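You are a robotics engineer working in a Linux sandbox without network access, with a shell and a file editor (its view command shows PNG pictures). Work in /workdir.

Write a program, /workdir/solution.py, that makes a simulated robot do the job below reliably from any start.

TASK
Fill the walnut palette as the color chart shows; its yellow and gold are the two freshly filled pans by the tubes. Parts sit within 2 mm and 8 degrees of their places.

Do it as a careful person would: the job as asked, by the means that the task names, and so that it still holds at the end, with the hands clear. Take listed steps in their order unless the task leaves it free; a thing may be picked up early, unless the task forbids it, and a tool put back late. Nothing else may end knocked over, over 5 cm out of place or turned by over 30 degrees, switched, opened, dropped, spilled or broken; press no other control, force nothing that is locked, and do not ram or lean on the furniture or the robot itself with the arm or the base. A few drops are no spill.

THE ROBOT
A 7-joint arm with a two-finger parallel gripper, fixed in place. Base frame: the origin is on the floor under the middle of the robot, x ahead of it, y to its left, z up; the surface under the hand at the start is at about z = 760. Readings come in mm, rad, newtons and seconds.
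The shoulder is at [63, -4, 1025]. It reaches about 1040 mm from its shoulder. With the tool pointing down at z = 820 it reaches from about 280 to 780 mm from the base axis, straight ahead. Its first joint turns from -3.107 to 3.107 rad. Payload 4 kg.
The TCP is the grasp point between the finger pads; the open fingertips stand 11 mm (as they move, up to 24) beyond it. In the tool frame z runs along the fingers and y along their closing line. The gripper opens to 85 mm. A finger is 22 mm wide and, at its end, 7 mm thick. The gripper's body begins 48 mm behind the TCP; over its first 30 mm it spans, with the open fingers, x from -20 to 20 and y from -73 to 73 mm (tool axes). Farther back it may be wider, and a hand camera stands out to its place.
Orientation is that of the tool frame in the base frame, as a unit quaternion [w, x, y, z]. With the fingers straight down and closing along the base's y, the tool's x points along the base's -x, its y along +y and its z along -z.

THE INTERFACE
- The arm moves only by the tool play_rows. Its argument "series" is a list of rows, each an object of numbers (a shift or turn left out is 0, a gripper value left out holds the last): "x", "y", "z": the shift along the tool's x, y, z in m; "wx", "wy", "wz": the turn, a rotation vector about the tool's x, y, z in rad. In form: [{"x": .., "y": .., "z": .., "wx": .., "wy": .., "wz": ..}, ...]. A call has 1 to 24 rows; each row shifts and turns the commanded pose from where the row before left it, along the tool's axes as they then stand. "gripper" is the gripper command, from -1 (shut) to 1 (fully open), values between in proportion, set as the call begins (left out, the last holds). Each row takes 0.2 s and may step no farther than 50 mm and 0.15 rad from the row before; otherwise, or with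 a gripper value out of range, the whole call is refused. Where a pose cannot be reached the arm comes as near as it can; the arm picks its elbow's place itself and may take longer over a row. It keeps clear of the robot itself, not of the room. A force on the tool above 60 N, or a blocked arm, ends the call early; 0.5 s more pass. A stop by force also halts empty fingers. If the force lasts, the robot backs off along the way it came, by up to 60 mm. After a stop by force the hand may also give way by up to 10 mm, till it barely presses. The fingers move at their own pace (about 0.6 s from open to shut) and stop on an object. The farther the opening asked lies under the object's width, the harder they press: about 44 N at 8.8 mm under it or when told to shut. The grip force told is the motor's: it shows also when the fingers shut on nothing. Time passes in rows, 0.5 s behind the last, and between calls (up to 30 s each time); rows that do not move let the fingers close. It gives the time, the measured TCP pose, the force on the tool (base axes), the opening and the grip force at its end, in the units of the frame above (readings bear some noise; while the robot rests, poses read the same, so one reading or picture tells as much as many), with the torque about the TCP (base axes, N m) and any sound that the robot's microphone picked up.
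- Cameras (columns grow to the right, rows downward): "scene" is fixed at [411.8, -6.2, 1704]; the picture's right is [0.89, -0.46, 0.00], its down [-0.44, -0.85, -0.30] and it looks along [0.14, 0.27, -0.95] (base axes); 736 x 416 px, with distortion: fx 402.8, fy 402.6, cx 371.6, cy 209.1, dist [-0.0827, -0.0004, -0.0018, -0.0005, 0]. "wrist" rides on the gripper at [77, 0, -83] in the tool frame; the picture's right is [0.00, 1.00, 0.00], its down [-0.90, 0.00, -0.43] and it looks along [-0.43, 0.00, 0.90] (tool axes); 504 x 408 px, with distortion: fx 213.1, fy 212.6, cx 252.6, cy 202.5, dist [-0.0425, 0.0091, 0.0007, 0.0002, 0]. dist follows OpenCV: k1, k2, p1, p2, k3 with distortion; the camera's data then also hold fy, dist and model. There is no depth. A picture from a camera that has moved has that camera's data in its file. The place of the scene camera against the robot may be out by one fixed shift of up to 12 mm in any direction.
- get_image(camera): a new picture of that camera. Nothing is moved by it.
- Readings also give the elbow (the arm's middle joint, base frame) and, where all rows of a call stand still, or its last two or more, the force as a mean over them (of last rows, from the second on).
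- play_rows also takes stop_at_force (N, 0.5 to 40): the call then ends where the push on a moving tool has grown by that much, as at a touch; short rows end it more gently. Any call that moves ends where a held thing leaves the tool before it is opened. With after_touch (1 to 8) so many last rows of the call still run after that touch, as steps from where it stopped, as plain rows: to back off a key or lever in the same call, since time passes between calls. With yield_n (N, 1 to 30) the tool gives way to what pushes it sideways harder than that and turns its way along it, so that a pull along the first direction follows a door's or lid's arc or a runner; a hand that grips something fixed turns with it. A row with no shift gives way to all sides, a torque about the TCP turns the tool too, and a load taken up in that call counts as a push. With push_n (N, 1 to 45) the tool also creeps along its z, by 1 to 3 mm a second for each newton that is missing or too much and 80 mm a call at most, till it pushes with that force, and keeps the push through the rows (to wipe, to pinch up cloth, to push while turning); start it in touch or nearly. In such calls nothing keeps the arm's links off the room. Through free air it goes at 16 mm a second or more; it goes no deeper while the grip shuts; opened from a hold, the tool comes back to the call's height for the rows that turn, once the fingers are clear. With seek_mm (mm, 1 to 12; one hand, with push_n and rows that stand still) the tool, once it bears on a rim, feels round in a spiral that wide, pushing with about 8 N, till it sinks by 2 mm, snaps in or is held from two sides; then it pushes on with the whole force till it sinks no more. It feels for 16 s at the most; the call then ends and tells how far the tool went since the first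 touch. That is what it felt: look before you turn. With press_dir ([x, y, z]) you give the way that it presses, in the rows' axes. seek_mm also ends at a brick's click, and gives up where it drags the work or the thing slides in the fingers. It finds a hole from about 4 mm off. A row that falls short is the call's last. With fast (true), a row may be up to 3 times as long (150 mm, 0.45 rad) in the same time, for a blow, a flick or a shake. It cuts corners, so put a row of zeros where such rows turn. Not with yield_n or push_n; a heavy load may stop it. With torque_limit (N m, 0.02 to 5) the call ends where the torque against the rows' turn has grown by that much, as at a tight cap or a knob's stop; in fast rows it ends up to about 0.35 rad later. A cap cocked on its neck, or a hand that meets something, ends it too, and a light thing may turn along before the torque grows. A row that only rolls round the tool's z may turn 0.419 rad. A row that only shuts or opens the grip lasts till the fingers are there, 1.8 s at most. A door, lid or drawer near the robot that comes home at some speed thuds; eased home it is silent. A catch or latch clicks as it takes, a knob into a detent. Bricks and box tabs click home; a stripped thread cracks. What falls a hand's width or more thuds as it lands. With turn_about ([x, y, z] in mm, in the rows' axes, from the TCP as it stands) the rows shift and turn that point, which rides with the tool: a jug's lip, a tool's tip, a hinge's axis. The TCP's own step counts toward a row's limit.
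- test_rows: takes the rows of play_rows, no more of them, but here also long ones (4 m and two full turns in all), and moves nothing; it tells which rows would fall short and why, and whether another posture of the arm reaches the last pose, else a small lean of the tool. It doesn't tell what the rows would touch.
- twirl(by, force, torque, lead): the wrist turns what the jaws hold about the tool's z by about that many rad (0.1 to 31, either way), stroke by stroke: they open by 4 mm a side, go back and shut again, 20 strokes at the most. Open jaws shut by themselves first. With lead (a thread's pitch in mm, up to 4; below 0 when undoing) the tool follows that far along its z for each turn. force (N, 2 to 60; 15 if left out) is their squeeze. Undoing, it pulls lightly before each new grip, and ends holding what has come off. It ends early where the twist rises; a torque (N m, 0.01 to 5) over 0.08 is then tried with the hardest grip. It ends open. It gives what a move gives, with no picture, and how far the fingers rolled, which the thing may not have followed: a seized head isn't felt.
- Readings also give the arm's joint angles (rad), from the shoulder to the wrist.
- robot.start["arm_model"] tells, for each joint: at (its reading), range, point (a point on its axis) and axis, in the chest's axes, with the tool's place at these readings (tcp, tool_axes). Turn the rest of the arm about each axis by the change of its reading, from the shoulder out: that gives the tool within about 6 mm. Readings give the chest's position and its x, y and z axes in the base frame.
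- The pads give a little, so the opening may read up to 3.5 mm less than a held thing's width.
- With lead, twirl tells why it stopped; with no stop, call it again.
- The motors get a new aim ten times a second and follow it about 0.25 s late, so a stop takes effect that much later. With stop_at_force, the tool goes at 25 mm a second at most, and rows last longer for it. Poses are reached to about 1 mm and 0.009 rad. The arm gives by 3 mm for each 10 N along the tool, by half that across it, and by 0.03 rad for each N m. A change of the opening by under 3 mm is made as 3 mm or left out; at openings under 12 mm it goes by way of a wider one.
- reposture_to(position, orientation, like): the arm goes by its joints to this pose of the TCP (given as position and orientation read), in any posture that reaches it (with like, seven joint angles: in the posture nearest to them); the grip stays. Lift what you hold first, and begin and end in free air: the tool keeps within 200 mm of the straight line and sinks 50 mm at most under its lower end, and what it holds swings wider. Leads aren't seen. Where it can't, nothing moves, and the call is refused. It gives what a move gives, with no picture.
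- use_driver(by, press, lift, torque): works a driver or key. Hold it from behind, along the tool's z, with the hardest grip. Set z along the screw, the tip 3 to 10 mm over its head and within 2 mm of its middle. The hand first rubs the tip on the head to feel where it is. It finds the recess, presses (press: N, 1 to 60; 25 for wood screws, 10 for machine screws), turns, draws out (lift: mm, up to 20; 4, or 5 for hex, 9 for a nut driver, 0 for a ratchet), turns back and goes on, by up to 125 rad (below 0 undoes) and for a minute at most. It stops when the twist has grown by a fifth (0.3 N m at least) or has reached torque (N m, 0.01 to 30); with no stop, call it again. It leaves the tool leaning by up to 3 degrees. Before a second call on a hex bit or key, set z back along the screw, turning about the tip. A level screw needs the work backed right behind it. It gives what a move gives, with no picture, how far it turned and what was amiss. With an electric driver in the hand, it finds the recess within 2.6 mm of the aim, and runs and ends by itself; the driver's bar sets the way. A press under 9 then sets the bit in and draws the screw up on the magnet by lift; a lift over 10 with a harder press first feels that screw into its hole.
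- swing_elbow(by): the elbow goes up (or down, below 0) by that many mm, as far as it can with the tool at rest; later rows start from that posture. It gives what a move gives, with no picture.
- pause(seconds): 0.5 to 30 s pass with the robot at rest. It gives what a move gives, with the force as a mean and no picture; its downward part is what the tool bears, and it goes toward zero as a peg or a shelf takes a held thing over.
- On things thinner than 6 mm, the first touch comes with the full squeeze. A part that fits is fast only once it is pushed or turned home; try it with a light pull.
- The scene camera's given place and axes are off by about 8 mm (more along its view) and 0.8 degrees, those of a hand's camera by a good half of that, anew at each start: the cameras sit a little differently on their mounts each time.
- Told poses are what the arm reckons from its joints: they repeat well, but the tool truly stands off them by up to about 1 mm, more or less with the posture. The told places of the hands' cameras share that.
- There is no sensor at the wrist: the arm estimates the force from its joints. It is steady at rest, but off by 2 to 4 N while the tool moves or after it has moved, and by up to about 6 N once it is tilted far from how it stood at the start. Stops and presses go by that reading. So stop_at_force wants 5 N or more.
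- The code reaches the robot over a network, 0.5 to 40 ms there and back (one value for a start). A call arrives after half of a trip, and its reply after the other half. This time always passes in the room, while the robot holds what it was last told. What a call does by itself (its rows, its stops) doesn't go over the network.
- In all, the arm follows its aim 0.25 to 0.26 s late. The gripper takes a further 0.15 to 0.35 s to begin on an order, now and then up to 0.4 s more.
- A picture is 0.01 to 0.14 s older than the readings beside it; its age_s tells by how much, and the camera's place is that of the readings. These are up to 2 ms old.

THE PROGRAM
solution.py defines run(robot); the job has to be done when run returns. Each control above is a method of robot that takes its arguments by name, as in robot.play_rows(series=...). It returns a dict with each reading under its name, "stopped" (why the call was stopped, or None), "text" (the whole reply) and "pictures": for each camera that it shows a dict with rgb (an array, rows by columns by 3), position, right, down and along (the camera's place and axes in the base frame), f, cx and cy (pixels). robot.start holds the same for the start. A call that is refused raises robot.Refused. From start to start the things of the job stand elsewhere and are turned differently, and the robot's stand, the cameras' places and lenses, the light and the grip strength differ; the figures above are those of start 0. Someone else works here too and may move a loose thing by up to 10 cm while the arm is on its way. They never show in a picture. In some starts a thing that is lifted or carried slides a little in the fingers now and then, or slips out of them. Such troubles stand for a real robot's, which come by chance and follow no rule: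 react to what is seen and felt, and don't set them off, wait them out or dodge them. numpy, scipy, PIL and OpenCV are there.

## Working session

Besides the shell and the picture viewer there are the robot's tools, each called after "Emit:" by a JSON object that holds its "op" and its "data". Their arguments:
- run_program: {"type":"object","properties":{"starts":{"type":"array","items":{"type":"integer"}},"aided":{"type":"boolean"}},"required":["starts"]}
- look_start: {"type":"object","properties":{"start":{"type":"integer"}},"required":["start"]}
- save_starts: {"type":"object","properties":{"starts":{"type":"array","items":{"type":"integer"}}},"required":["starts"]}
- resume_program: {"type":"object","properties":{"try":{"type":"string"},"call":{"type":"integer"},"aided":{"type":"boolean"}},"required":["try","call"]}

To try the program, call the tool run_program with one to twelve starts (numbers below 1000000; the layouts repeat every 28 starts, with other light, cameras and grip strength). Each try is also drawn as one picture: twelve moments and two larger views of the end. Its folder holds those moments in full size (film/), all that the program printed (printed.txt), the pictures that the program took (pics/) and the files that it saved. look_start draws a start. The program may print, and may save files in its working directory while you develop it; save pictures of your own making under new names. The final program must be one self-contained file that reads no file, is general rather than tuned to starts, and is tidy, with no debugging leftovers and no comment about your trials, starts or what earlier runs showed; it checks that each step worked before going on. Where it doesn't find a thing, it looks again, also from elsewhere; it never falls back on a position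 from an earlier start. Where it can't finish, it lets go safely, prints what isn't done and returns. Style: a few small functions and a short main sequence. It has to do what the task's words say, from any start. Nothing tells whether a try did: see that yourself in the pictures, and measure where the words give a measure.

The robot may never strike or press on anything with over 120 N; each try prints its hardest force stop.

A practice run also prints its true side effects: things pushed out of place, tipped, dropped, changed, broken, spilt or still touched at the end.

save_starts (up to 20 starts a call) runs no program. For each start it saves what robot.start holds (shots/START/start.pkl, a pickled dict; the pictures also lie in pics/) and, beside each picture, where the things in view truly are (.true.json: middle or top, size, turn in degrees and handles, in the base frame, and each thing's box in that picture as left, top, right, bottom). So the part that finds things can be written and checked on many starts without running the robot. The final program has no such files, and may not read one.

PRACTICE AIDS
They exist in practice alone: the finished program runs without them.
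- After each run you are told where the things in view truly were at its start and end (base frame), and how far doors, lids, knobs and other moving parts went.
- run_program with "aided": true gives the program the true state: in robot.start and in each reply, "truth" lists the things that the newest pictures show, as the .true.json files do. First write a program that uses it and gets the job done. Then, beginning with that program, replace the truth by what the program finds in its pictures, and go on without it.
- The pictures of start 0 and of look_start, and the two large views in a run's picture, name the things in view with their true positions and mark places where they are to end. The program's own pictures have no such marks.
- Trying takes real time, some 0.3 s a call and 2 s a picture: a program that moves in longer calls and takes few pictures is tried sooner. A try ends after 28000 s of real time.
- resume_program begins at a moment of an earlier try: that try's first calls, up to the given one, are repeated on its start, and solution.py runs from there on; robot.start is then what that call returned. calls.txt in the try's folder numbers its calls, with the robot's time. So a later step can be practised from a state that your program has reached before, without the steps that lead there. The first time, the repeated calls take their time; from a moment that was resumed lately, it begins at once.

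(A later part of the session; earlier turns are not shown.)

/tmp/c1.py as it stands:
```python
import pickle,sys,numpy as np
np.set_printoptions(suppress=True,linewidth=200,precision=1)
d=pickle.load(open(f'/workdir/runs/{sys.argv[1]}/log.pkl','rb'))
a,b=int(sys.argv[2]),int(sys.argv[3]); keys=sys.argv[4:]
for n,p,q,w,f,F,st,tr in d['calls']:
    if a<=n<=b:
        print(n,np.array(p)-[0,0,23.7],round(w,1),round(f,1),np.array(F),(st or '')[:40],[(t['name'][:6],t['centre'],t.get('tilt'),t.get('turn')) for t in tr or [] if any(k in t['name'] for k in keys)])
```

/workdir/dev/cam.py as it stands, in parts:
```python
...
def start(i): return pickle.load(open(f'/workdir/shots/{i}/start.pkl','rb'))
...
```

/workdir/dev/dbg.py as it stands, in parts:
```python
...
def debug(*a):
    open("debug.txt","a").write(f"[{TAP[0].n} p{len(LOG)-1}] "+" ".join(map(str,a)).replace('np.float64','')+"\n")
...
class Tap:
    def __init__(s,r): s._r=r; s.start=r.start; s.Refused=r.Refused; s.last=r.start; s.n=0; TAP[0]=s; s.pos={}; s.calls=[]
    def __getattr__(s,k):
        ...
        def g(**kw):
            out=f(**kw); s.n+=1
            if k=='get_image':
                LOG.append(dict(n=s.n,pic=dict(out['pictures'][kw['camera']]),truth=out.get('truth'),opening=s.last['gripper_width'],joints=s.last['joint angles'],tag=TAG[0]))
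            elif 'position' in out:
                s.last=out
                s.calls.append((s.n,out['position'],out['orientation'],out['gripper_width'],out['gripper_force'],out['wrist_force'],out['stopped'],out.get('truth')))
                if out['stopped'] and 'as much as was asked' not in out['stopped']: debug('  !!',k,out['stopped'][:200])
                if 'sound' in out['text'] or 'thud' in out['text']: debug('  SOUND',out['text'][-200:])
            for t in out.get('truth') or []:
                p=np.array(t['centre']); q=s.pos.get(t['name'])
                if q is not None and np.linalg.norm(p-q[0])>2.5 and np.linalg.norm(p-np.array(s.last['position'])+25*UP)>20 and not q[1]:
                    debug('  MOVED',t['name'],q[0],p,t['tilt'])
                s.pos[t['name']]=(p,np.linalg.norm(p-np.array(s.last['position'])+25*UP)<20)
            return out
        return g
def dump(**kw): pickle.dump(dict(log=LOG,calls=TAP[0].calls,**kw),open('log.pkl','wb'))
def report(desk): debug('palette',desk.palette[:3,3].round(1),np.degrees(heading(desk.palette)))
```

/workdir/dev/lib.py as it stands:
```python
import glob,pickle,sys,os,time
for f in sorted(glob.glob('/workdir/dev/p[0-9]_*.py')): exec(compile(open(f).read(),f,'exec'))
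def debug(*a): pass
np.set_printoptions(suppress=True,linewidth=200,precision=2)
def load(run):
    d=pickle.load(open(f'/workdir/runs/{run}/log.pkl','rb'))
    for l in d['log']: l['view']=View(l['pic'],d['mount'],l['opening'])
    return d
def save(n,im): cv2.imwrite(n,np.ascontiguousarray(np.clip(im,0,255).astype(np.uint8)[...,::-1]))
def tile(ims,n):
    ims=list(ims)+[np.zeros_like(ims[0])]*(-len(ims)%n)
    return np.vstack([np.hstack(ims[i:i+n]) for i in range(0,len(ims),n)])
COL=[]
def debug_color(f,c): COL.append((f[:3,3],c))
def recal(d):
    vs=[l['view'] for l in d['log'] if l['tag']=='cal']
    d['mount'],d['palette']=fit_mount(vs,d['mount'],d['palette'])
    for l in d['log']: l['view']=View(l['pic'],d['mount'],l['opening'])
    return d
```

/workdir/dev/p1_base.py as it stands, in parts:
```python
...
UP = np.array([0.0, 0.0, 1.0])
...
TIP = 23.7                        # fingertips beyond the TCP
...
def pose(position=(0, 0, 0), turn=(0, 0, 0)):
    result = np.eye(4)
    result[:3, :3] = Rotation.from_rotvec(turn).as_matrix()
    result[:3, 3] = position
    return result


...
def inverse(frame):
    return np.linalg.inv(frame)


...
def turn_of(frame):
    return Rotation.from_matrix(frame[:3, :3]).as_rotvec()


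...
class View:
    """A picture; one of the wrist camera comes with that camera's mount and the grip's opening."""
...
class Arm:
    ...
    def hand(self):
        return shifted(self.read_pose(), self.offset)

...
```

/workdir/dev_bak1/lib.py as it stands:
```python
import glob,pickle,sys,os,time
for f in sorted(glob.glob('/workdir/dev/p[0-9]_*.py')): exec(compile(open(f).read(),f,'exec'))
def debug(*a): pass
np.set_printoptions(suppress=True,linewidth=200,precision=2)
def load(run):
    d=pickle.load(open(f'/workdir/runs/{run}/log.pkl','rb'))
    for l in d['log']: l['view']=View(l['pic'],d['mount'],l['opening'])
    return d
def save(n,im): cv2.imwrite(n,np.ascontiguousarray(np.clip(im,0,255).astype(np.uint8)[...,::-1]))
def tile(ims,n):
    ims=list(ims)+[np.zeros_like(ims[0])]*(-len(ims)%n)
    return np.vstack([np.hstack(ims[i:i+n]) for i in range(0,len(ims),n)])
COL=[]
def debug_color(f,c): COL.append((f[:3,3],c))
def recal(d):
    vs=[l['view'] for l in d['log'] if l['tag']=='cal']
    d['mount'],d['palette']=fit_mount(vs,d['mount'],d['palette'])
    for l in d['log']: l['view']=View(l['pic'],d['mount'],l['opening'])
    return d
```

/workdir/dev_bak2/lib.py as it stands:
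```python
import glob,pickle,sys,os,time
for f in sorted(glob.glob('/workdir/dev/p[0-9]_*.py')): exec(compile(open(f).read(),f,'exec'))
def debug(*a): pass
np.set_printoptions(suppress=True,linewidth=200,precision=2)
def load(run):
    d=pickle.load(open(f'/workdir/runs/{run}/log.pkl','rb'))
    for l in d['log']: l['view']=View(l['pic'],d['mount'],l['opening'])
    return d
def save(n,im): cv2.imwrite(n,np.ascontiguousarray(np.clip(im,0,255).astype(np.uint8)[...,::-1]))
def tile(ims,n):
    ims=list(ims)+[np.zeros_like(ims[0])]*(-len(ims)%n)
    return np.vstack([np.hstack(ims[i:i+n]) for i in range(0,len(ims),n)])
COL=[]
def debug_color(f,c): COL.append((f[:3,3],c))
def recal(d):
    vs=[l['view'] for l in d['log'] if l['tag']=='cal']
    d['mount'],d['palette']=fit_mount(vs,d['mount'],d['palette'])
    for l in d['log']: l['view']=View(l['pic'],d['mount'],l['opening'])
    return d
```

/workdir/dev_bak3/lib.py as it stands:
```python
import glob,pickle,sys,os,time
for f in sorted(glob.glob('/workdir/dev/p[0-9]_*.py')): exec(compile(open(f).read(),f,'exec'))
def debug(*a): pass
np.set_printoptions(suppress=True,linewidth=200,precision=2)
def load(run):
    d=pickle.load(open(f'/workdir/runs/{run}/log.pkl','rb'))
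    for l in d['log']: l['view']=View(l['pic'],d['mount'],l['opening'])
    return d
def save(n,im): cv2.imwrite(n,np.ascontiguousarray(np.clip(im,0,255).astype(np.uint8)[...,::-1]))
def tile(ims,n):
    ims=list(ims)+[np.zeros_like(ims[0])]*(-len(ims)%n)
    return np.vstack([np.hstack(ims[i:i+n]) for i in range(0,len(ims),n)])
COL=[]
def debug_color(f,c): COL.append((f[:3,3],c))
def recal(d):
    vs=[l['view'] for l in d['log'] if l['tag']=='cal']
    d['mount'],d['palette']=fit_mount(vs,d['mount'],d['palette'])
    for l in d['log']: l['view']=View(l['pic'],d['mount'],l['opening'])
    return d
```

View /tmp/a.png

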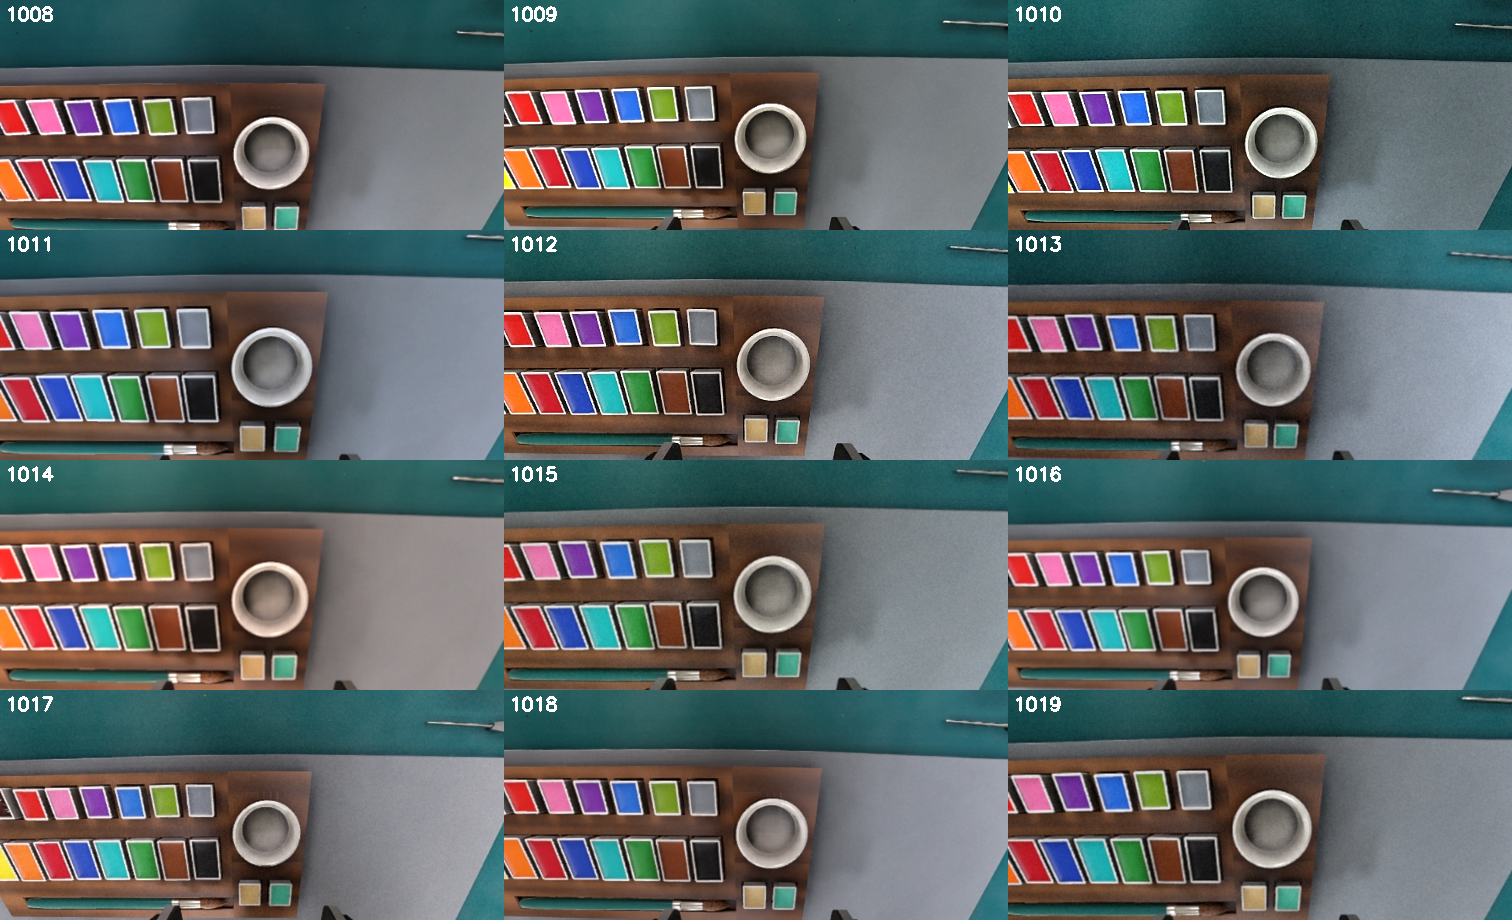

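```bash
cd /workdir/dev; python3 - <<'E'
s=open('dbg.py').read()
s=s.replace("out['stopped'],out.get('truth')))","out['stopped'],out.get('truth')));s.extra.append((s.n,k,kw,out['joint angles'],out['elbow'],out['text']))")
s=s.replace("s.calls=[]","s.calls=[]; s.extra=[]").replace("calls=TAP[0].calls,","calls=TAP[0].calls,extra=TAP[0].extra,")
open('dbg.py','w').write(s)
E
cat build.sh; sh build.sh; python3 -c "import ast;ast.parse(open('/workdir/solution.py').read())"
```

```text
cd /workdir/dev; cat p[0-9]_*.py dbg.py t_job.py > ../solution.py; python3 -m pyflakes ../solution.py 2>/dev/null | head; python3 -c "import ast;ast.parse(open('../solution.py').read())"
```

Emit:
{"op": "run_program", "data": {"starts": [1008,1017], "aided": true}}

```text
start 1008: the program ran to its end; ended at 674 s after 513 calls; force stops 0; side effects: none; picture: runs/032_start1008/film.png
truly, at the start (base frame, mm): arylide yellow deep half pan middle [545.0, 505.0, 765.0], turned 105.0 degrees; quinacridone gold half pan middle [515.0, 465.0, 765.0], turned 61.0 degrees; scarlet half pan middle [700.0, 229.0, 769.0], turned -119.0 degrees; rose half pan middle [335.0, 410.0, 771.0], turned 125.0 degrees; violet half pan middle [742.0, 139.0, 771.0], turned 20.0 degrees; cobalt half pan middle [583.0, 141.0, 771.0], turned 4.0 degrees; olive half pan middle [360.0, 530.0, 771.0], turned 64.0 degrees; slate half pan middle [349.0, 323.0, 771.0], turned 146.0 degrees; lemon whole pan middle [689.0, 83.0, 771.0], turned -77.0 degrees; orange whole pan middle [398.0, 476.0, 771.0], turned 42.0 degrees; crimson whole pan middle [611.0, 173.0, 771.0], turned 48.0 degrees; prussian whole pan middle [307.0, 474.0, 771.0], turned 38.0 degrees; turquoise whole pan middle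 [596.0, 94.0, 771.0], turned 37.0 degrees; emerald whole pan middle [303.0, 352.0, 771.0], turned -37.0 degrees; chestnut whole pan middle [430.0, 444.0, 771.0], turned 36.0 degrees; black whole pan middle [643.0, 141.0, 771.0], turned 54.0 degrees
truly, at the end (base frame, mm): arylide yellow deep half pan middle [476.0, 407.0, 782.0], turned 45.0 degrees; quinacridone gold half pan middle [491.0, 390.0, 782.0], turned 46.0 degrees; scarlet half pan middle [507.0, 376.0, 782.0], turned -135.0 degrees; rose half pan middle [523.0, 360.0, 782.0], turned 45.0 degrees; violet half pan middle [539.0, 345.0, 782.0], turned 45.0 degrees; cobalt half pan middle [554.0, 329.0, 782.0], turned 45.0 degrees; olive half pan middle [570.0, 313.0, 782.0], turned -135.0 degrees; slate half pan middle [585.0, 298.0, 782.0], turned -135.0 degrees; lemon whole pan middle [448.0, 379.0, 782.0], turned -135.0 degrees; orange whole pan middle [463.0, 363.0, 782.0], turned -135.0 degrees; crimson whole pan middle [478.0, 347.0, 782.0], turned 45.0 degrees; prussian whole pan middle [494.0, 332.0, 782.0], turned -135.0 degrees; turquoise whole pan middle [510.0, 316.0, 782.0], turned 45.0 degrees; emerald whole pan middle [525.0, 300.0, 782.0], turned 45.0 degrees; chestnut whole pan middle [541.0, 285.0, 782.0], turned 45.0 degrees; black whole pan middle [557.0, 269.0, 782.0], turned -135.0 degrees
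emerald: a move fell short (stopped in row 4: the held thing left the tool; the commanded pose is now the measured one)
The palette is filled.

start 1017: the program ran to its end; ended at 1056 s after 848 calls; force stops 0; side effects: none; picture: runs/032_start1017/film.png
truly, at the start (base frame, mm): arylide yellow deep half pan middle [455.0, 385.0, 765.0], turned 49.0 degrees; quinacridone gold half pan middle [354.0, 504.0, 765.0], turned 115.0 degrees; scarlet half pan middle [515.0, 218.0, 771.0], turned 46.0 degrees; rose half pan middle [211.0, 431.0, 771.0], turned 42.0 degrees; violet half pan middle [605.0, 165.0, 771.0], turned -171.0 degrees; cobalt half pan middle [423.0, 126.0, 771.0], turned 43.0 degrees; olive half pan middle [272.0, 522.0, 768.0], turned -33.0 degrees; slate half pan middle [200.0, 333.0, 771.0], turned 17.0 degrees; lemon whole pan middle [508.0, 69.0, 771.0], turned -111.0 degrees; orange whole pan middle [241.0, 460.0, 771.0], turned -134.0 degrees; crimson whole pan middle [469.0, 173.0, 771.0], turned 48.0 degrees; prussian whole pan middle [140.0, 454.0, 771.0], turned -165.0 degrees; turquoise whole pan middle [455.0, 94.0, 771.0], turned 37.0 degrees; emerald whole pan middle [143.0, 359.0, 771.0], turned -41.0 degrees; chestnut whole pan middle [288.0, 444.0, 771.0], turned 36.0 degrees; black whole pan middle [501.0, 141.0, 771.0], turned 54.0 degrees
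truly, at the end (base frame, mm): arylide yellow deep half pan middle [334.0, 408.0, 782.0], turned 46.0 degrees; quinacridone gold half pan middle [350.0, 392.0, 782.0], turned 44.0 degrees; scarlet half pan middle [366.0, 376.0, 782.0], turned 45.0 degrees; rose half pan middle [381.0, 361.0, 782.0], turned -135.0 degrees; violet half pan middle [397.0, 346.0, 782.0], turned 45.0 degrees; cobalt half pan middle [413.0, 329.0, 782.0], turned -135.0 degrees; olive half pan middle [429.0, 314.0, 782.0], turned 45.0 degrees; slate half pan middle [444.0, 299.0, 782.0], turned 45.0 degrees; lemon whole pan middle [306.0, 379.0, 782.0], turned -134.0 degrees; orange whole pan middle [321.0, 363.0, 782.0], turned 45.0 degrees; crimson whole pan middle [337.0, 348.0, 782.0], turned 46.0 degrees; prussian whole pan middle [352.0, 332.0, 782.0], turned 45.0 degrees; turquoise whole pan middle [368.0, 316.0, 782.0], turned 46.0 degrees; emerald whole pan middle [384.0, 302.0, 782.0], turned 46.0 degrees; chestnut whole pan middle [400.0, 286.0, 782.0], turned 46.0 degrees; black whole pan middle [415.0, 270.0, 782.0], turned -134.0 degrees
rose: it does not go into its place
buff: the fingers did not close on it
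mint: it does not go into its place
violet: it does not go into its place
dish: its outline is not clear
dish: its outline is not clear
dish: its outline is not clear
dish: it does not go into its place
The palette is filled.
```

```bash
cd /workdir; grep -B8 "TROUBLE" runs/032_start1017/debug.txt | grep -v "seated" | cut -c1-170 | head -90; grep -c . runs/032_start1017/debug.txt; grep drift runs/032_start1017/debug.txt | cut -c1-100
```

```text
[42 p17] grip rose 0.0 [ 0.  0. -6.] True 2 0
[47 p17] held [-0.1  0.3 -6.2] 19.2
[51 p18] follow [378.1 307.5] -45.01 0.85
[51 p18] drift rose -0.68 0.86 7 true [[-0.4, 1.0, 2.8, 1]]
[55 p18] insert rose [-0.7 -0.1 -3. ] 4.3 [ 0. -1.  5.]
[58 p19] follow [378.1 307.8] -44.94 0.85
[58 p19] drift rose -0.76 1.0 7 true [[0.1, 0.9, 2.7, 1]]
[62 p19] insert rose [-0.8 -0.2 -2.7] 4.0 [ 1. -2.  6.]
[63 p19] TROUBLE rose it does not go into its place
--
[76 p22] follow [378.5 307.4] -44.82 0.89
[78 p23] follow [378.2 307.8] -44.8 0.95
[80 p24] follow [378.2 307.8] -44.89 0.96
[82 p25] follow [378.1 307.9] -44.92 0.9
[84 p26] sight buff ('buff', (1.3), array([ 0., -0.]))
[86 p27] measure buff [244.1 399.6 774.1] 22.1 0.75 48
[86 p27] grip buff 3.1 [ 0.  0. -6.] False 37 22
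[93 p27] held [-0.2  0.1 -6.4] 8.8
[93 p27] TROUBLE buff the fingers did not close on it
--
[155 p43] grip mint 3.1 [ 0.  0. -6.] True 2 0
[160 p43] held [ 0.6  0.5 -6. ] 19.2
[164 p44] follow [378.2 308.1] -44.79 0.83
[164 p44] drift mint -0.99 0.71 7 true []
[168 p44] insert mint [-0.3  0.3 -3.4] 4.4 [-1. -1.  6.]
[171 p45] follow [378.3 307.9] -44.82 0.81
[171 p45] drift mint -0.7 0.86 7 true []
[175 p45] insert mint [-0.  -0.2 -3.3] 4.4 [-2. -1.  6.]
[176 p45] TROUBLE mint it does not go into its place
--
[296 p71] grip violet 0.0 [ 0.  0. -6.] True 3 0
[301 p71] held [-0.6 -0.6 -5.8] 19.2
[304 p72] follow [378.2 308. ] -44.88 0.86
[304 p72] drift violet -0.69 0.57 7 true [[-0.7, 0.7, 2.9, 0]]
[308 p72] insert violet [ 0.5  0.3 -3.8] 4.7 [-1. -1.  1.]
[311 p73] follow [378.2 307.7] -44.83 0.86
[311 p73] drift violet -2.48 0.57 7 true [[-1.3, 0.9, 3.0, 0]]
[315 p73] insert violet [-0.5  0.3 -2.5] 3.4 [ 1. -3.  4.]
[316 p73] TROUBLE violet it does not go into its place
--
[584 p127] held [-11.8  -0.4  -7.1] 8.8
[587 p128] follow [379.4 308.1] -44.68 0.88
[587 p128] drift brush 0.4 1.0 4 true []
[590 p128] insert brush [ 0.1 -0.6 -0.2] 4.1 [1. 0. 1.]
[595 p129] follow [379.2 307.8] -44.86 0.82
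[597 p130] sight dish ('dish', (4.1), array([-1., -0.]))
[599 p131] measure dish [455.1  18.1 774.9] 32.0 0.57 80
[599 p131] TROUBLE dish its outline is not clear
--
[613 p136] follow [378. 308.] -44.67 0.93
[615 p137] follow [378.2 307.8] -44.79 0.97
[635 p147] sight dish ('dish', (4.1), array([ 0., -1.]))
[637 p148] measure dish [455.4  18.1 775.8] 32.5 0.69 80
[637 p148] TROUBLE dish its outline is not clear
--
[651 p153] follow [378.5 308.3] -44.68 0.96
[653 p154] follow [378.2 308.1] -44.76 0.97
[673 p164] sight dish ('dish', (3.7), array([ 0., -0.]))
[675 p165] measure dish [455.3  18.2 775.5] 31.6 0.69 80
[675 p165] TROUBLE dish its outline is not clear
--
[733 p186] grip dish 0.4 [  0.   0. -11.] True 0 0
[739 p186] held [  0.8   0.4 -10.9] 41.2
[742 p187] follow [378.7 308.3] -44.77 0.97
[742 p187] drift dish -0.7 1.0 18 true []
[746 p187] insert dish [ 0.6 -0.2 -2.2] 3.1 [-4. -1.  4.]
[749 p188] follow [378.8 308.1] -44.71 0.96
[749 p188] drift dish -0.67 1.0 18 true []
[753 p188] insert dish [ 0.5 -0.7 -2.6] 3.5 [-1. -0.  4.]
[754 p188] TROUBLE dish it does not go into its place
428
[51 p18] drift rose -0.68 0.86 7 true [[-0.4, 1.0, 2.8, 1]]
[58 p19] drift rose -0.76 1.0 7 true [[0.1, 0.9, 2.7, 1]]
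[121 p36] drift buff -0.08 0.86 7 true []
[142 p40] drift rose -1.14 0.29 7 true [[0.1, 0.6, 2.8, 0]]
[164 p44] drift mint -0.99 0.71 7 true []
[171 p45] drift mint -0.7 0.86 7 true []
[207 p54] drift mint -1.93 0.29 7 true []
[214 p55] drift mint -0.17 0.86 7 true []
[235 p59] drift scarlet 1.17 1.0 7 true [[1.0, 1.3, 2.4, 0]]
[256 p63] drift cobalt -0.76 0.43 7 true [[-0.4, -0.6, 2.7, 0]]
[263 p64] drift cobalt -0.76 0.43 7 true [[0.2, -0.8, 3.6, 0]]
[284 p68] drift slate -0.49 0.57 7 true [[0.0, -0.8, 2.9, 0]]
[304 p72] drift violet -0.69 0.57 7 true [[-0.7, 0.7, 2.9, 0]]
[311 p73] drift violet -2.48 0.57 7 true [[-1.3, 0.9, 3.0, 0]]
[347 p82] drift violet -2.56 0.71 7 true [[-0.6, 1.6, 2.2, 0]]
[354 p83] drift violet -0.76 0.43 7 true [[0.3, 0.8, 2.4, 0]]
[392 p90] drift olive -0.65 0.6 5 true [[0.5, -1.1, 3.3, 0]]
[399 p91] drift olive -2.99 1.0 5 true [[0.0, -0.4, 2.7, 0]]
[419 p95] drift lemon 1.16 0.88 16 true [[0.9, 0.5, 2.8, 1]]
[441 p99] drift orange 0.93 0.81 16 true [[1.0, 1.1, 1.8, 0]]
[461 p103] drift crimson -0.27 1.0 16 true [[0.1, 0.7, 2.2, 0]]
[481 p107] drift prussian 1.01 1.0 16 true [[1.3, 0.8, 2.0, 0]]
[501 p111] drift turquoise -0.61 1.0 16 true [[-0.1, 1.0, 3.1, 0]]
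[521 p115] drift emerald 1.04 1.0 16 true [[1.7, -0.5, 2.7, 0]]
[542 p119] drift chestnut -1.22 0.93 15 true [[0.3, -0.2, 5.0, 0]]
[564 p123] drift black -0.89 1.0 15 true [[1.7, -0.2, 5.6, 0]]
[587 p128] drift brush 0.4 1.0 4 true []
[742 p187] drift dish -0.7 1.0 18 true []
[749 p188] drift dish -0.67 1.0 18 true []
[786 p197] drift dish -0.51 1.0 17 true []
[806 p201] drift gold -1.37 1.0 7 true [[-0.1, 0.7, 4.8, 1]]
[828 p205] drift yellow -1.36 0.57 7 true [[-0.7, 0.3, 2.3, 1]]
```

```bash
cd /workdir; head -8 runs/032_start1017/debug.txt | cut -c1-200; python3 /tmp/c1.py 032_start1017 12 20 ; cat > /tmp/z1.py <<'E'
import pickle,glob,re,numpy as np
np.set_printoptions(suppress=True,linewidth=200,precision=1)
for r in sorted(glob.glob('/workdir/runs/0[23][0-9]_start*')):
    try: d=pickle.load(open(r+'/log.pkl','rb')); t=open(r+'/debug.txt').read()
    except Exception: continue
    m=re.search(r'\[(\d+) p\d+\] rise \[(.*)\]',t)
    if not m or d.get('palette') is None: continue
    n=int(m[1]); cs=[c for c in d['calls'] if n-3<c[0]<n]
    print(r[14:],round(d['palette'][2,3],1),round(float(m[2].split()[-1]),1),[(round(c[1][2]-23.7,1),c[5][2],(c[6] or '')[:14]) for c in cs])
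E
python3 /tmp/z1.py | tail -45
```

```text
[3 p0] palette 0.9506774 [(0.5796178343949044), (0.8949044585987261)]
[13 p5] mount [ 4.09010e+00 -5.07100e-01  3.00000e-03  1.50350e+00  2.28600e+00
 -1.47958e+01 -9.00000e-04 -4.40000e-03 -3.90000e-03] 0.9038013964313422 0.2886490115565802
[18 p5] rise [-0.         -0.         -2.26257447]
[18 p5] mount [-0.0024  0.0007 -0.     -0.0107 -0.0008  0.0052 -0.      0.      0.0001] 0.9006982156710628 0.2945886653456899
[20 p6] brush 0.6934967 [230. 297. 779.] 134.8073180114685 0.3806104622760514
[22 p7] brush 1.0874541 [280. 246. 779.] -44.84118903758825 0.167481661648617
[24 p8] brush 0.57540816 [421.  50. 779.] -52.55764616097737 0.6824642205763045
12 [451.8 235.6 818.8] 85.2 0.1 [-0.5 -0.5 -0.7]  []
14 [359.1 289.4 814.6] 5.2 0.1 [ 1.  -1.2 -0.5]  []
15 [358.7 289.7 799.2] 5.2 0.0 [-0.8 -1.   0.6]  []
16 [358.8 289.6 782.3] 0.0 7.1 [-0.6 -1.2  0.5] stopped in row 11: the force on the tool []
17 [358.8 289.8 782.2] 3.2 0.0 [-1.3 -1.1  0.8] stopped in row 3: the force on the tool  []
18 [360.  289.2 812.1] 3.2 0.1 [-1.4 -0.7 -1.5]  []
19 [107.6 349.9 826.3] 85.2 0.0 [ 1.1 -0.8 -0.7]  []
022_start0 782.4 0.4 [(782.4, 0.9, 'stopped in row'), (782.4, 0.6, 'stopped in row')]
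022_start30 782.1 0.1 [(782.0, 1.7, 'stopped in row'), (782.0, 2.2, 'stopped in row')]
022_start34 782.2 0.2 [(782.4, 0.6, 'stopped in row'), (782.4, 0.8, 'stopped in row')]
022_start35 782.5 0.5 [(782.5, -0.7, 'stopped in row'), (782.5, -0.3, 'stopped in row')]
022_start36 782.5 0.5 [(782.0, 2.0, 'stopped in row'), (782.3, 1.2, 'stopped in row')]
022_start38 782.6 0.6 [(782.3, -0.7, 'stopped in row'), (782.5, 0.4, 'stopped in row')]
022_start63 781.2 -0.8 [(780.9, 1.3, 'stopped in row'), (780.9, 1.3, 'stopped in row')]
022_start91 782.6 0.6 [(782.3, 0.5, 'stopped in row'), (782.4, -1.5, 'stopped in row')]
023_start0 782.1 0.1 [(782.3, 1.5, 'stopped in row'), (782.3, 1.2, 'stopped in row')]
023_start33 781.7 -0.3 [(782.5, 1.9, 'stopped in row'), (782.3, 1.4, 'stopped in row')]
023_start36 782.4 0.4 [(782.0, 1.7, 'stopped in row'), (782.2, 1.7, 'stopped in row')]
023_start37 782.4 0.4 [(782.5, 1.4, 'stopped in row'), (782.5, 1.1, 'stopped in row')]
024_start31 782.4 0.4 [(782.7, -0.2, 'stopped in row'), (782.4, -0.3, 'stopped in row')]
024_start35 782.8 0.8 [(782.7, 1.2, 'stopped in row'), (782.7, 2.2, 'stopped in row')]
024_start37 782.0 -0.0 [(782.1, 0.6, 'stopped in row'), (782.0, 0.6, 'stopped in row')]
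024_start39 782.4 0.4 [(782.0, 1.7, 'stopped in row'), (782.2, 1.6, 'stopped in row')]
024_start40 783.1 1.1 [(782.9, 1.0, 'stopped in row'), (783.1, 0.7, 'stopped in row')]
024_start41 782.6 0.6 [(782.6, 1.5, 'stopped in row'), (782.6, 1.4, 'stopped in row')]
024_start42 782.1 0.1 [(782.2, 0.9, 'stopped in row'), (782.2, 0.6, 'stopped in row')]
024_start43 782.5 0.5 [(782.5, -0.5, 'stopped in row'), (782.4, 0.8, 'stopped in row')]
024_start44 782.1 0.1 [(782.3, 1.4, 'stopped in row'), (782.3, 1.9, 'stopped in row')]
024_start45 782.5 0.5 [(782.5, 0.0, 'stopped in row'), (782.6, 0.5, 'stopped in row')]
024_start46 782.5 0.5 [(782.7, 0.9, 'stopped in row'), (782.7, 1.7, 'stopped in row')]
024_start47 782.2 0.2 [(782.2, 0.9, 'stopped in row'), (782.2, 4.1, 'stopped in row')]
030_start40 783.2 1.2 [(783.0, 1.7, 'stopped in row'), (783.2, 1.1, 'stopped in row')]
030_start43 782.5 0.5 [(782.5, -0.6, 'stopped in row'), (782.5, -0.5, 'stopped in row')]
030_start44 782.2 0.2 [(782.3, 1.3, 'stopped in row'), (782.3, 2.1, 'stopped in row')]
030_start48 782.4 0.4 [(782.3, 0.1, 'stopped in row'), (782.4, 0.9, 'stopped in row')]
030_start49 782.5 0.5 [(782.3, 1.9, 'stopped in row'), (782.4, 2.2, 'stopped in row')]
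030_start50 782.2 0.2 [(782.5, 0.2, 'stopped in row'), (782.3, 0.4, 'stopped in row')]
030_start51 781.8 -0.2 [(781.9, -0.3, 'stopped in row'), (781.9, -0.6, 'stopped in row')]
030_start52 783.4 1.4 [(783.2, 1.4, 'stopped in row'), (783.2, 0.2, 'stopped in row')]
030_start53 782.6 0.6 [(782.3, 1.2, 'stopped in row'), (782.3, 1.4, 'stopped in row')]
030_start54 782.0 -0.0 [(781.6, -0.2, 'stopped in row'), (781.8, 1.6, 'stopped in row')]
030_start55 782.4 0.4 [(782.5, -0.2, 'stopped in row'), (782.4, -0.2, 'stopped in row')]
030_start72 782.4 0.4 [(782.1, 0.7, 'stopped in row'), (782.3, 0.2, 'stopped in row')]
032_start1008 781.1 -0.9 [(781.3, 2.8, 'stopped in row'), (781.3, 2.4, 'stopped in row')]
032_start1017 779.7 -2.3 [(782.3, 0.5, 'stopped in row'), (782.2, 0.8, 'stopped in row')]
```

```bash
cd /workdir; cat > /tmp/z2.py <<'E'
exec(open('/workdir/dev/lib.py').read())
def offs(d):
    out=[]
    for l in d['log']:
        if l['pic']['rgb'].shape[1]!=504: continue
        c=[c for c in d['calls'] if c[0]<l['n']][-1]
        w,x,y,z=c[2]; P=pose(c[1],Rotation.from_quat([x,y,z,w]).as_rotvec())@pose(TIP*UP)
        out.append(np.r_[l['n'],l['view'].hand[:3,3]-P[:3,3],np.degrees(np.linalg.norm(turn_of(inverse(P)@l['view'].hand)))])
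    return np.array(out)
if __name__=='__main__':
  for r in sys.argv[1:]:
    o=offs(load(r)); print(r,'mean',o[:,1:].mean(0),'sd',o[:,1:].std(0),'max',abs(o[:,1:]).max(0))
    if '1017' in r: print(o[:22])
E
python3 /tmp/z2.py 032_start1017 032_start1008 030_start40 030_start52 030_start43 030_start51 030_start72
```

```text
032_start1017 mean [-0.57 -1.07 -2.48  0.1 ] sd [0.81 0.77 0.14 0.04] max [1.61 2.16 2.93 0.22]
[[ 3.   -1.    0.43 -2.42  0.09]
 [ 5.   -0.96  0.5  -2.45  0.11]
 [ 7.   -0.82  0.18 -2.36  0.03]
 [ 9.   -0.57 -1.65 -2.66  0.09]
 [11.    0.92 -1.32 -2.32  0.15]
 [13.    0.65 -1.4  -2.51  0.09]
 [20.   -0.64 -1.41 -2.46  0.11]
 [22.   -1.01 -1.44 -2.8   0.13]
 [24.   -0.76 -1.65 -2.57  0.09]
 [26.   -1.16 -1.48 -2.5   0.16]
 [28.   -0.97 -1.74 -2.8   0.12]
 [30.   -0.97 -1.63 -2.5   0.12]
 [32.   -0.91 -1.49 -2.56  0.19]
 [34.   -0.99 -1.34 -2.71  0.13]
 [36.   -0.94 -1.42 -2.4   0.11]
 [38.   -0.82 -1.41 -2.57  0.08]
 [40.    1.25 -1.57 -2.48  0.05]
 [42.    1.07 -1.45 -2.53  0.11]
 [51.   -1.01  0.31 -2.44  0.05]
 [58.   -0.87  0.59 -2.32  0.09]
 [67.   -0.96 -1.36 -2.4   0.07]
 [74.   -0.76 -1.36 -2.48  0.02]]
032_start1008 mean [0.54 0.2  0.05 0.1 ] sd [0.16 0.17 0.16 0.04] max [0.96 0.66 0.39 0.19]
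030_start40 mean [0.49 0.11 0.02 0.14] sd [0.18 0.19 0.19 0.05] max [0.99 0.53 0.45 0.23]
030_start52 mean [-0.01  0.51  0.2   0.12] sd [0.18 0.17 0.17 0.04] max [0.55 0.89 0.79 0.21]
030_start43 mean [-0.08  0.77  0.07  0.15] sd [0.18 0.18 0.19 0.04] max [0.51 1.12 0.56 0.26]
030_start51 mean [-0.32 -0.67 -0.06  0.08] sd [0.19 0.18 0.16 0.03] max [0.76 1.21 0.44 0.14]
030_start72 mean [0.14 0.46 0.07 0.12] sd [0.19 0.19 0.16 0.04] max [0.65 1.04 0.47 0.21]
```

Emit:
{"op": "save_starts", "data": {"starts": [1008,1009,1010,1011,1012,1013,1014,1015,1016,1017,1018,1019,5003,77777,123456,250001,400444,654321,888001,999999]}}

```text
shots/1008: start.pkl, pics/000_scene.true.json, pics/000_wrist.true.json
shots/1009: start.pkl, pics/000_scene.true.json, pics/000_wrist.true.json
shots/1010: start.pkl, pics/000_scene.true.json, pics/000_wrist.true.json
shots/1011: start.pkl, pics/000_scene.true.json, pics/000_wrist.true.json
shots/1012: start.pkl, pics/000_scene.true.json, pics/000_wrist.true.json
shots/1013: start.pkl, pics/000_scene.true.json, pics/000_wrist.true.json
shots/1014: start.pkl, pics/000_scene.true.json, pics/000_wrist.true.json
shots/1015: start.pkl, pics/000_scene.true.json, pics/000_wrist.true.json
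shots/1016: start.pkl, pics/000_scene.true.json, pics/000_wrist.true.json
shots/1017: start.pkl, pics/000_scene.true.json, pics/000_wrist.true.json
shots/1018: start.pkl, pics/000_scene.true.json, pics/000_wrist.true.json
shots/1019: start.pkl, pics/000_scene.true.json, pics/000_wrist.true.json
shots/5003: start.pkl, pics/000_scene.true.json, pics/000_wrist.true.json
shots/77777: start.pkl, pics/000_scene.true.json, pics/000_wrist.true.json
shots/123456: start.pkl, pics/000_scene.true.json, pics/000_wrist.true.json
shots/250001: start.pkl, pics/000_scene.true.json, pics/000_wrist.true.json
shots/400444: start.pkl, pics/000_scene.true.json, pics/000_wrist.true.json
shots/654321: start.pkl, pics/000_scene.true.json, pics/000_wrist.true.json
shots/888001: start.pkl, pics/000_scene.true.json, pics/000_wrist.true.json
shots/999999: start.pkl, pics/000_scene.true.json, pics/000_wrist.true.json
```

```bash
cd /workdir; cat > /tmp/z3.py <<'E'
exec(open('/workdir/dev/lib.py').read())
for f in sorted(glob.glob('/workdir/shots/*/start.pkl'),key=lambda f:int(f.split('/')[-2])):
    s=pickle.load(open(f,'rb')); p=s['pictures']['wrist']; v=View(p)
    w,x,y,z=s['orientation']; P=pose(s['position'],Rotation.from_quat([x,y,z,w]).as_rotvec())@pose(TIP*UP)
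    D=inverse(P)@v.hand
    print(f.split('/')[-2],D[:3,3].round(1),np.degrees(turn_of(D)).round(1),p['rgb'].shape[:2],round(p['f']),s['pictures']['scene']['rgb'].shape[:2],np.round(s['chest position']),np.round(s['position']))
E
sleep 20; python3 /tmp/z3.py
```

```text
0 [ 0.6 -0.1  0.1] [-0.   0.1  0.1] (408, 504) 213 (416, 736) [  -0.   -0. 1025.] [ 434.  327. 1056.]
1 [-0.2 -0.5  0.4] [-0.  0.  0.] (408, 504) 213 (416, 736) [  -0.   -0. 1025.] [ 484.   -2. 1066.]
2 [ 0.5 -0.1  0.2] [0.1 0.  0.1] (408, 504) 213 (416, 736) [  -0.   -0. 1025.] [ 534. -100. 1005.]
3 [ 0.4 -0.7 -0.1] [0.1 0.  0. ] (408, 504) 213 (416, 736) [  -0.   -0. 1025.] [ 325.  325. 1056.]
4 [ 0.5 -0.5  0.4] [0.  0.1 0. ] (408, 504) 213 (416, 736) [   0.   -0. 1025.] [ 363.  282. 1088.]
5 [-0.1 -0.5  0.1] [ 0.   0.1 -0. ] (408, 504) 213 (416, 736) [  -0.    0. 1025.] [ 287.  360. 1038.]
6 [-0.2 -0.7  0. ] [ 0.1  0.1 -0.1] (408, 504) 213 (416, 736) [   0.    0. 1025.] [ 450.   96. 1056.]
7 [-0.  -0.1  0. ] [-0.1 -0.1  0. ] (408, 504) 213 (416, 736) [   0.   -0. 1025.] [ 276. -339. 1014.]
8 [0.2 0.3 0.1] [0.1 0.  0. ] (408, 504) 213 (416, 736) [  -0.   -0. 1025.] [ 303.  312. 1092.]
9 [ 0.4 -0.3 -0.2] [-0.1  0.1 -0. ] (408, 504) 213 (416, 736) [   0.    0. 1025.] [ 454.   74. 1041.]
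10 [-0.3  0.9 -0.1] [-0.1 -0.   0. ] (408, 504) 213 (416, 736) [  -0.   -0. 1025.] [ 442.  126. 1072.]
11 [-0.1  0.4  0.1] [-0.  0. -0.] (408, 504) 213 (416, 736) [  -0.   -0. 1025.] [ 335.  314. 1029.]
12 [-0.4  0.  -0.4] [ 0.   0.  -0.1] (408, 504) 213 (416, 736) [  -0.   -0. 1025.] [ 200.  414. 1051.]
13 [0.5 0.3 0.1] [-0.   0.  -0.1] (408, 504) 213 (416, 736) [  -0.    0. 1025.] [ 525.  140. 1084.]
14 [-0.2 -0.4 -0.2] [-0.   0.   0.1] (408, 504) 213 (416, 736) [   0.    0. 1025.] [ 456.  170. 1020.]
15 [ 0.4 -0.3 -0.2] [-0.1 -0.   0.1] (408, 504) 213 (416, 736) [   0.    0. 1025.] [ 485. -246. 1034.]
16 [ 0.5 -0.1  0.1] [-0.   0.1 -0. ] (408, 504) 213 (416, 736) [   0.    0. 1025.] [ 468.   60. 1069.]
17 [-0.4  0.4  0. ] [-0.  0.  0.] (408, 504) 213 (416, 736) [   0.    0. 1025.] [ 435.  326. 1055.]
18 [ 0.  -0.5  0. ] [-0.  0. -0.] (408, 504) 213 (416, 736) [   0.    0. 1025.] [ 232. -397. 1084.]
19 [ 0.  -0.5  0.1] [ 0.1 -0.1 -0. ] (408, 504) 213 (416, 736) [   0.   -0. 1025.] [ 514.   67. 1052.]
20 [-0.1 -0.5 -0. ] [ 0.1 -0.  -0.1] (408, 504) 213 (416, 736) [   0.    0. 1025.] [ 164.  339. 1114.]
21 [0.  0.5 0.1] [ 0.1  0.  -0. ] (408, 504) 213 (416, 736) [   0.   -0. 1025.] [ 421. -292. 1014.]
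22 [-0.8  0.3 -0.1] [ 0.  0. -0.] (408, 504) 213 (416, 736) [  -0.   -0. 1025.] [ 420. -292. 1018.]
23 [0.  0.2 0. ] [ 0.   0.  -0.1] (408, 504) 213 (416, 736) [  -0.   -0. 1025.] [ 252.  385. 1025.]
24 [-0.3 -0.4 -0.2] [ 0.  0. -0.] (408, 504) 213 (416, 736) [   0.   -0. 1025.] [ 307.  342. 1070.]
25 [-0.3  0.7  0.4] [ 0.   0.  -0.1] (408, 504) 213 (416, 736) [   0.    0. 1025.] [ 417.  194. 1089.]
26 [-0.5  0.9  0.1] [-0.1 -0.  -0.1] (408, 504) 213 (416, 736) [   0.    0. 1025.] [ 404.  220. 1091.]
27 [ 0.5  0.4 -0.2] [-0.   0.1  0. ] (408, 504) 213 (416, 736) [  -0.    0. 1025.] [ 487.  241. 1066.]
1008 [-0.8  0.1 -0.2] [-0.  0. -0.] (408, 504) 213 (416, 736) [  -0.    0. 1025.] [ 450.   81. 1077.]
1009 [ 0.5 -0.4 -0. ] [ 0. -0.  0.] (408, 504) 213 (416, 736) [   0.   -0. 1025.] [ 183.  397. 1012.]
1010 [ 0.5 -0.1 -0.4] [ 0.   0.1 -0.1] (408, 504) 213 (416, 736) [  -0.    0. 1025.] [ 406.  320. 1031.]
1011 [0.1 0.5 0.3] [-0.   0.2 -0. ] (408, 504) 213 (416, 736) [  -0.   -0. 1025.] [ 340.  329. 1038.]
1012 [-0.6 -0.1 -0. ] [ 0.1 -0.   0. ] (408, 504) 213 (416, 736) [   0.    0. 1025.] [ 470.  272. 1062.]
1013 [ 0.3 -0.1 -0.3] [-0. -0.  0.] (408, 504) 213 (416, 736) [   0.   -0. 1025.] [ 459.  -20. 1094.]
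1014 [-0.  -0.5 -0.2] [-0.1 -0.  -0.1] (408, 504) 213 (416, 736) [   0.    0. 1025.] [ 385. -251. 1114.]
1015 [-0.8 -0.1  0.1] [0.1 0.  0.1] (408, 504) 213 (416, 736) [   0.    0. 1025.] [ 476.  -33. 1096.]
1016 [-0.4 -0.7 -0.1] [0. 0. 0.] (408, 504) 213 (416, 736) [   0.    0. 1025.] [ 413.  202. 1102.]
1017 [-1.4 -0.4  2.6] [-0.   0.1 -0.1] (408, 504) 213 (416, 736) [   0.    0. 1025.] [ 514.   49. 1060.]
1018 [-0.4 -0.2  0. ] [-0.1  0.  -0. ] (408, 504) 213 (416, 736) [   0.    0. 1025.] [ 446. -310. 1054.]
1019 [ 0.4 -0.4 -0.1] [-0.   0.1 -0. ] (408, 504) 213 (416, 736) [   0.   -0. 1025.] [ 315.  297. 1101.]
5003 [ 0.2 -0.4 -0.2] [ 0.   0.1 -0. ] (408, 504) 213 (416, 736) [  -0.    0. 1025.] [ 467. -278. 1024.]
77777 [-0.3 -0.4  0.1] [0.1 0.  0.1] (408, 504) 213 (416, 736) [  -0.   -0. 1025.] [ 448.  -85. 1079.]
123456 [ 0.4 -0.4  0.2] [ 0.1 -0.   0. ] (408, 504) 213 (416, 736) [   0.   -0. 1025.] [ 451.   91. 1114.]
250001 [-0.5 -0.6 -0.4] [-0. -0. -0.] (408, 504) 213 (416, 736) [  -0.   -0. 1025.] [ 260.  364. 1008.]
400444 [-1.2 -0.1 -0. ] [ 0.1 -0.1 -0. ] (408, 504) 213 (416, 736) [   0.   -0. 1025.] [ 460.   -0. 1053.]
654321 [-0.  -0.5  0.1] [-0.   0.1 -0. ] (408, 504) 213 (416, 736) [  -0.   -0. 1024.] [ 254.  383. 1086.]
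888001 [ 0.5 -0.4  0.1] [-0.   0.1 -0.1] (408, 504) 213 (416, 736) [  -0.    0. 1025.] [ 247.  388. 1006.]
999999 [-0.6  0.7  0.1] [-0.   0.  -0.1] (408, 504) 213 (416, 736) [   0.   -0. 1025.] [ 100. -449. 1030.]
```

```bash
cd /workdir; cat > /tmp/z4.py <<'E'
exec(open('/workdir/dev/lib.py').read())
for r in sys.argv[1:]:
    d=load(r); A=[];y=[]
    for l in d['log']:
        if l['pic']['rgb'].shape[1]!=504: continue
        c=[c for c in d['calls'] if c[0]<l['n']][-1]
        w,x,yy,z=c[2]; P=pose(c[1],Rotation.from_quat([x,yy,z,w]).as_rotvec())@pose(TIP*UP)
        A.append(np.c_[np.eye(3)[:,:2],P[:3,:3]]); y.append(l['view'].hand[:3,3]-P[:3,3])
    A=np.array(A);y=np.array(y)
    s=np.linalg.lstsq(np.vstack(A),y.ravel(),rcond=None)[0]; res=y-A@s
    s6=np.linalg.lstsq(np.vstack(A[:6]),y[:6].ravel(),rcond=None)[0]
    print(r,'b',s[:2],'delta',s[2:],'first6',s6-s,'res',res.std(0),'ac',(res[1:]*res[:-1]).mean(0)/res.var(0))
E
python3 /tmp/z4.py 032_start1017 032_start1008 030_start40 030_start52 030_start43 030_start51 030_start72 030_start55; grep -h -A1 "mount \[" runs/030_start*/debug.txt | tr '\n' ' ' | sed 's/--/\n/g' | grep -v "^ *\[18" | cut -c1-150 | head -14
```

```text
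032_start1017 b [-0.05 -0.52] delta [-1.32  0.08  2.49] first6 [ 0.04 -0.01  0.1  -0.02 -0.03] res [0.15 0.16 0.14] ac [0.08 0.   0.03]
032_start1008 b [0.58 0.22] delta [-0.1  -0.   -0.05] first6 [ 0.16  0.03 -0.05  0.03  0.1 ] res [0.16 0.14 0.16] ac [ 0.15 -0.15  0.01]
030_start40 b [0.53 0.1 ] delta [-0.11 -0.07 -0.02] first6 [ 0.08 -0.   -0.05  0.01 -0.  ] res [0.16 0.16 0.19] ac [ 0.04 -0.01  0.21]
030_start52 b [0.04 0.48] delta [-0.08 -0.11 -0.2 ] first6 [-0.07 -0.03  0.02 -0.01  0.02] res [0.17 0.14 0.17] ac [0.   0.08 0.05]
030_start43 b [-0.04  0.77] delta [-0.12  0.07 -0.07] first6 [-0.02 -0.05  0.02 -0.16 -0.01] res [0.16 0.15 0.19] ac [ 0.01 -0.05  0.21]
030_start51 b [-0.28 -0.66] delta [-0.1  -0.02  0.06] first6 [0.01 0.05 0.01 0.04 0.01] res [0.18 0.16 0.16] ac [ 0.09 -0.1  -0.07]
030_start72 b [0.18 0.51] delta [-0.08  0.16 -0.07] first6 [-0.06  0.09  0.1   0.01 -0.  ] res [0.14 0.16 0.16] ac [ 0.02 -0.03 -0.02]
030_start55 b [0.16 0.57] delta [-0.1   0.05  0.01] first6 [-0.01  0.01 -0.02  0.1   0.05] res [0.16 0.14 0.15] ac [0.01 0.07 0.23]
[13 p5] mount [-1.15286e+01 -2.56260e+00  3.70000e-03  2.13780e+00  4.10580e+00   1.75869e+01 -1.00000e-03  1.80000e-03 -2.60000e-03] 0.86761904761904
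 [13 p5] mount [-2.1297e+00 -1.5522e+00  1.6000e-03  1.4073e+00  3.2080e+00 -1.5871e+00  -6.0000e-04 -1.7000e-03 -1.5000e-03] 0.8600823045267489 0.377
 [13 p5] mount [ 7.5100e-02  1.6368e+00 -9.8000e-03 -1.8904e+00  2.1709e+00 -5.0476e+00   2.0000e-04 -2.2000e-03  1.0900e-02] 0.8857374392220422 0.354
 [13 p5] mount [ 2.8033e+00 -3.2100e-01  4.6000e-03  2.3630e-01 -3.2559e+00 -1.7082e+00  -3.5000e-03  1.7000e-03 -3.3000e-03] 0.8992506244796004 0.299
 [13 p5] mount [ 2.8792e+00 -3.1716e+00 -4.5000e-03  3.5770e+00 -1.1186e+00 -5.3757e+00  -1.7000e-03 -3.3000e-03  4.7000e-03] 0.9068627450980392 0.324
 [13 p5] mount [ 2.6500e-01  4.1444e+00 -2.6000e-03 -3.0838e+00  3.4849e+00 -5.2281e+00   5.0000e-03 -5.7000e-03  1.7000e-03] 0.845904298459043 0.3371
 [13 p5] mount [ 2.0317e+00  7.4060e-01  5.1000e-03 -2.9157e+00 -3.0806e+00  3.4767e+00   3.2000e-03  8.9000e-03  2.0000e-03] 0.7593856655290102 0.463
 [13 p5] mount [-3.2278e+00 -4.0510e-01  5.3000e-03 -1.4038e+00  4.9128e+00 -8.0548e+00  -1.1400e-02  7.9000e-03 -1.9000e-03] 0.923921568627451 0.2984
 [13 p5] mount [ 4.8220e+00  4.6065e+00  5.8000e-03 -4.2838e+00 -3.7182e+00 -1.2241e+00   6.3000e-03 -1.1000e-03 -6.3000e-03] 0.8680033416875522 0.330
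 [14 p5] mount [ 5.8492e+00  9.4150e-01 -2.4000e-03  1.4764e+00  2.9495e+00  2.6485e+00  -1.0000e-02 -3.5000e-03  1.7000e-03] 0.792358803986711 0.4473
 [19 p5] mount [ 0.0023 -0.001   0.     -0.0037  0.0051  0.0047  0.      0.      0.    ] 0.792358803986711 0.4482186328806615 [21 p6] brush 0.72825974
 [13 p5] mount [-6.0459e+00 -4.3688e+00  2.3000e-03  2.5414e+00  2.5254e+00  6.5082e+00  -4.6000e-03  7.7000e-03  3.7000e-03] 0.881896551724138 0.3524
 [13 p5] mount [-6.97390e+00 -1.20990e+00 -5.10000e-03  2.21120e+00  1.08290e+00   1.85476e+01  8.80000e-03 -4.20000e-03  3.90000e-03] 0.8520309477756
```

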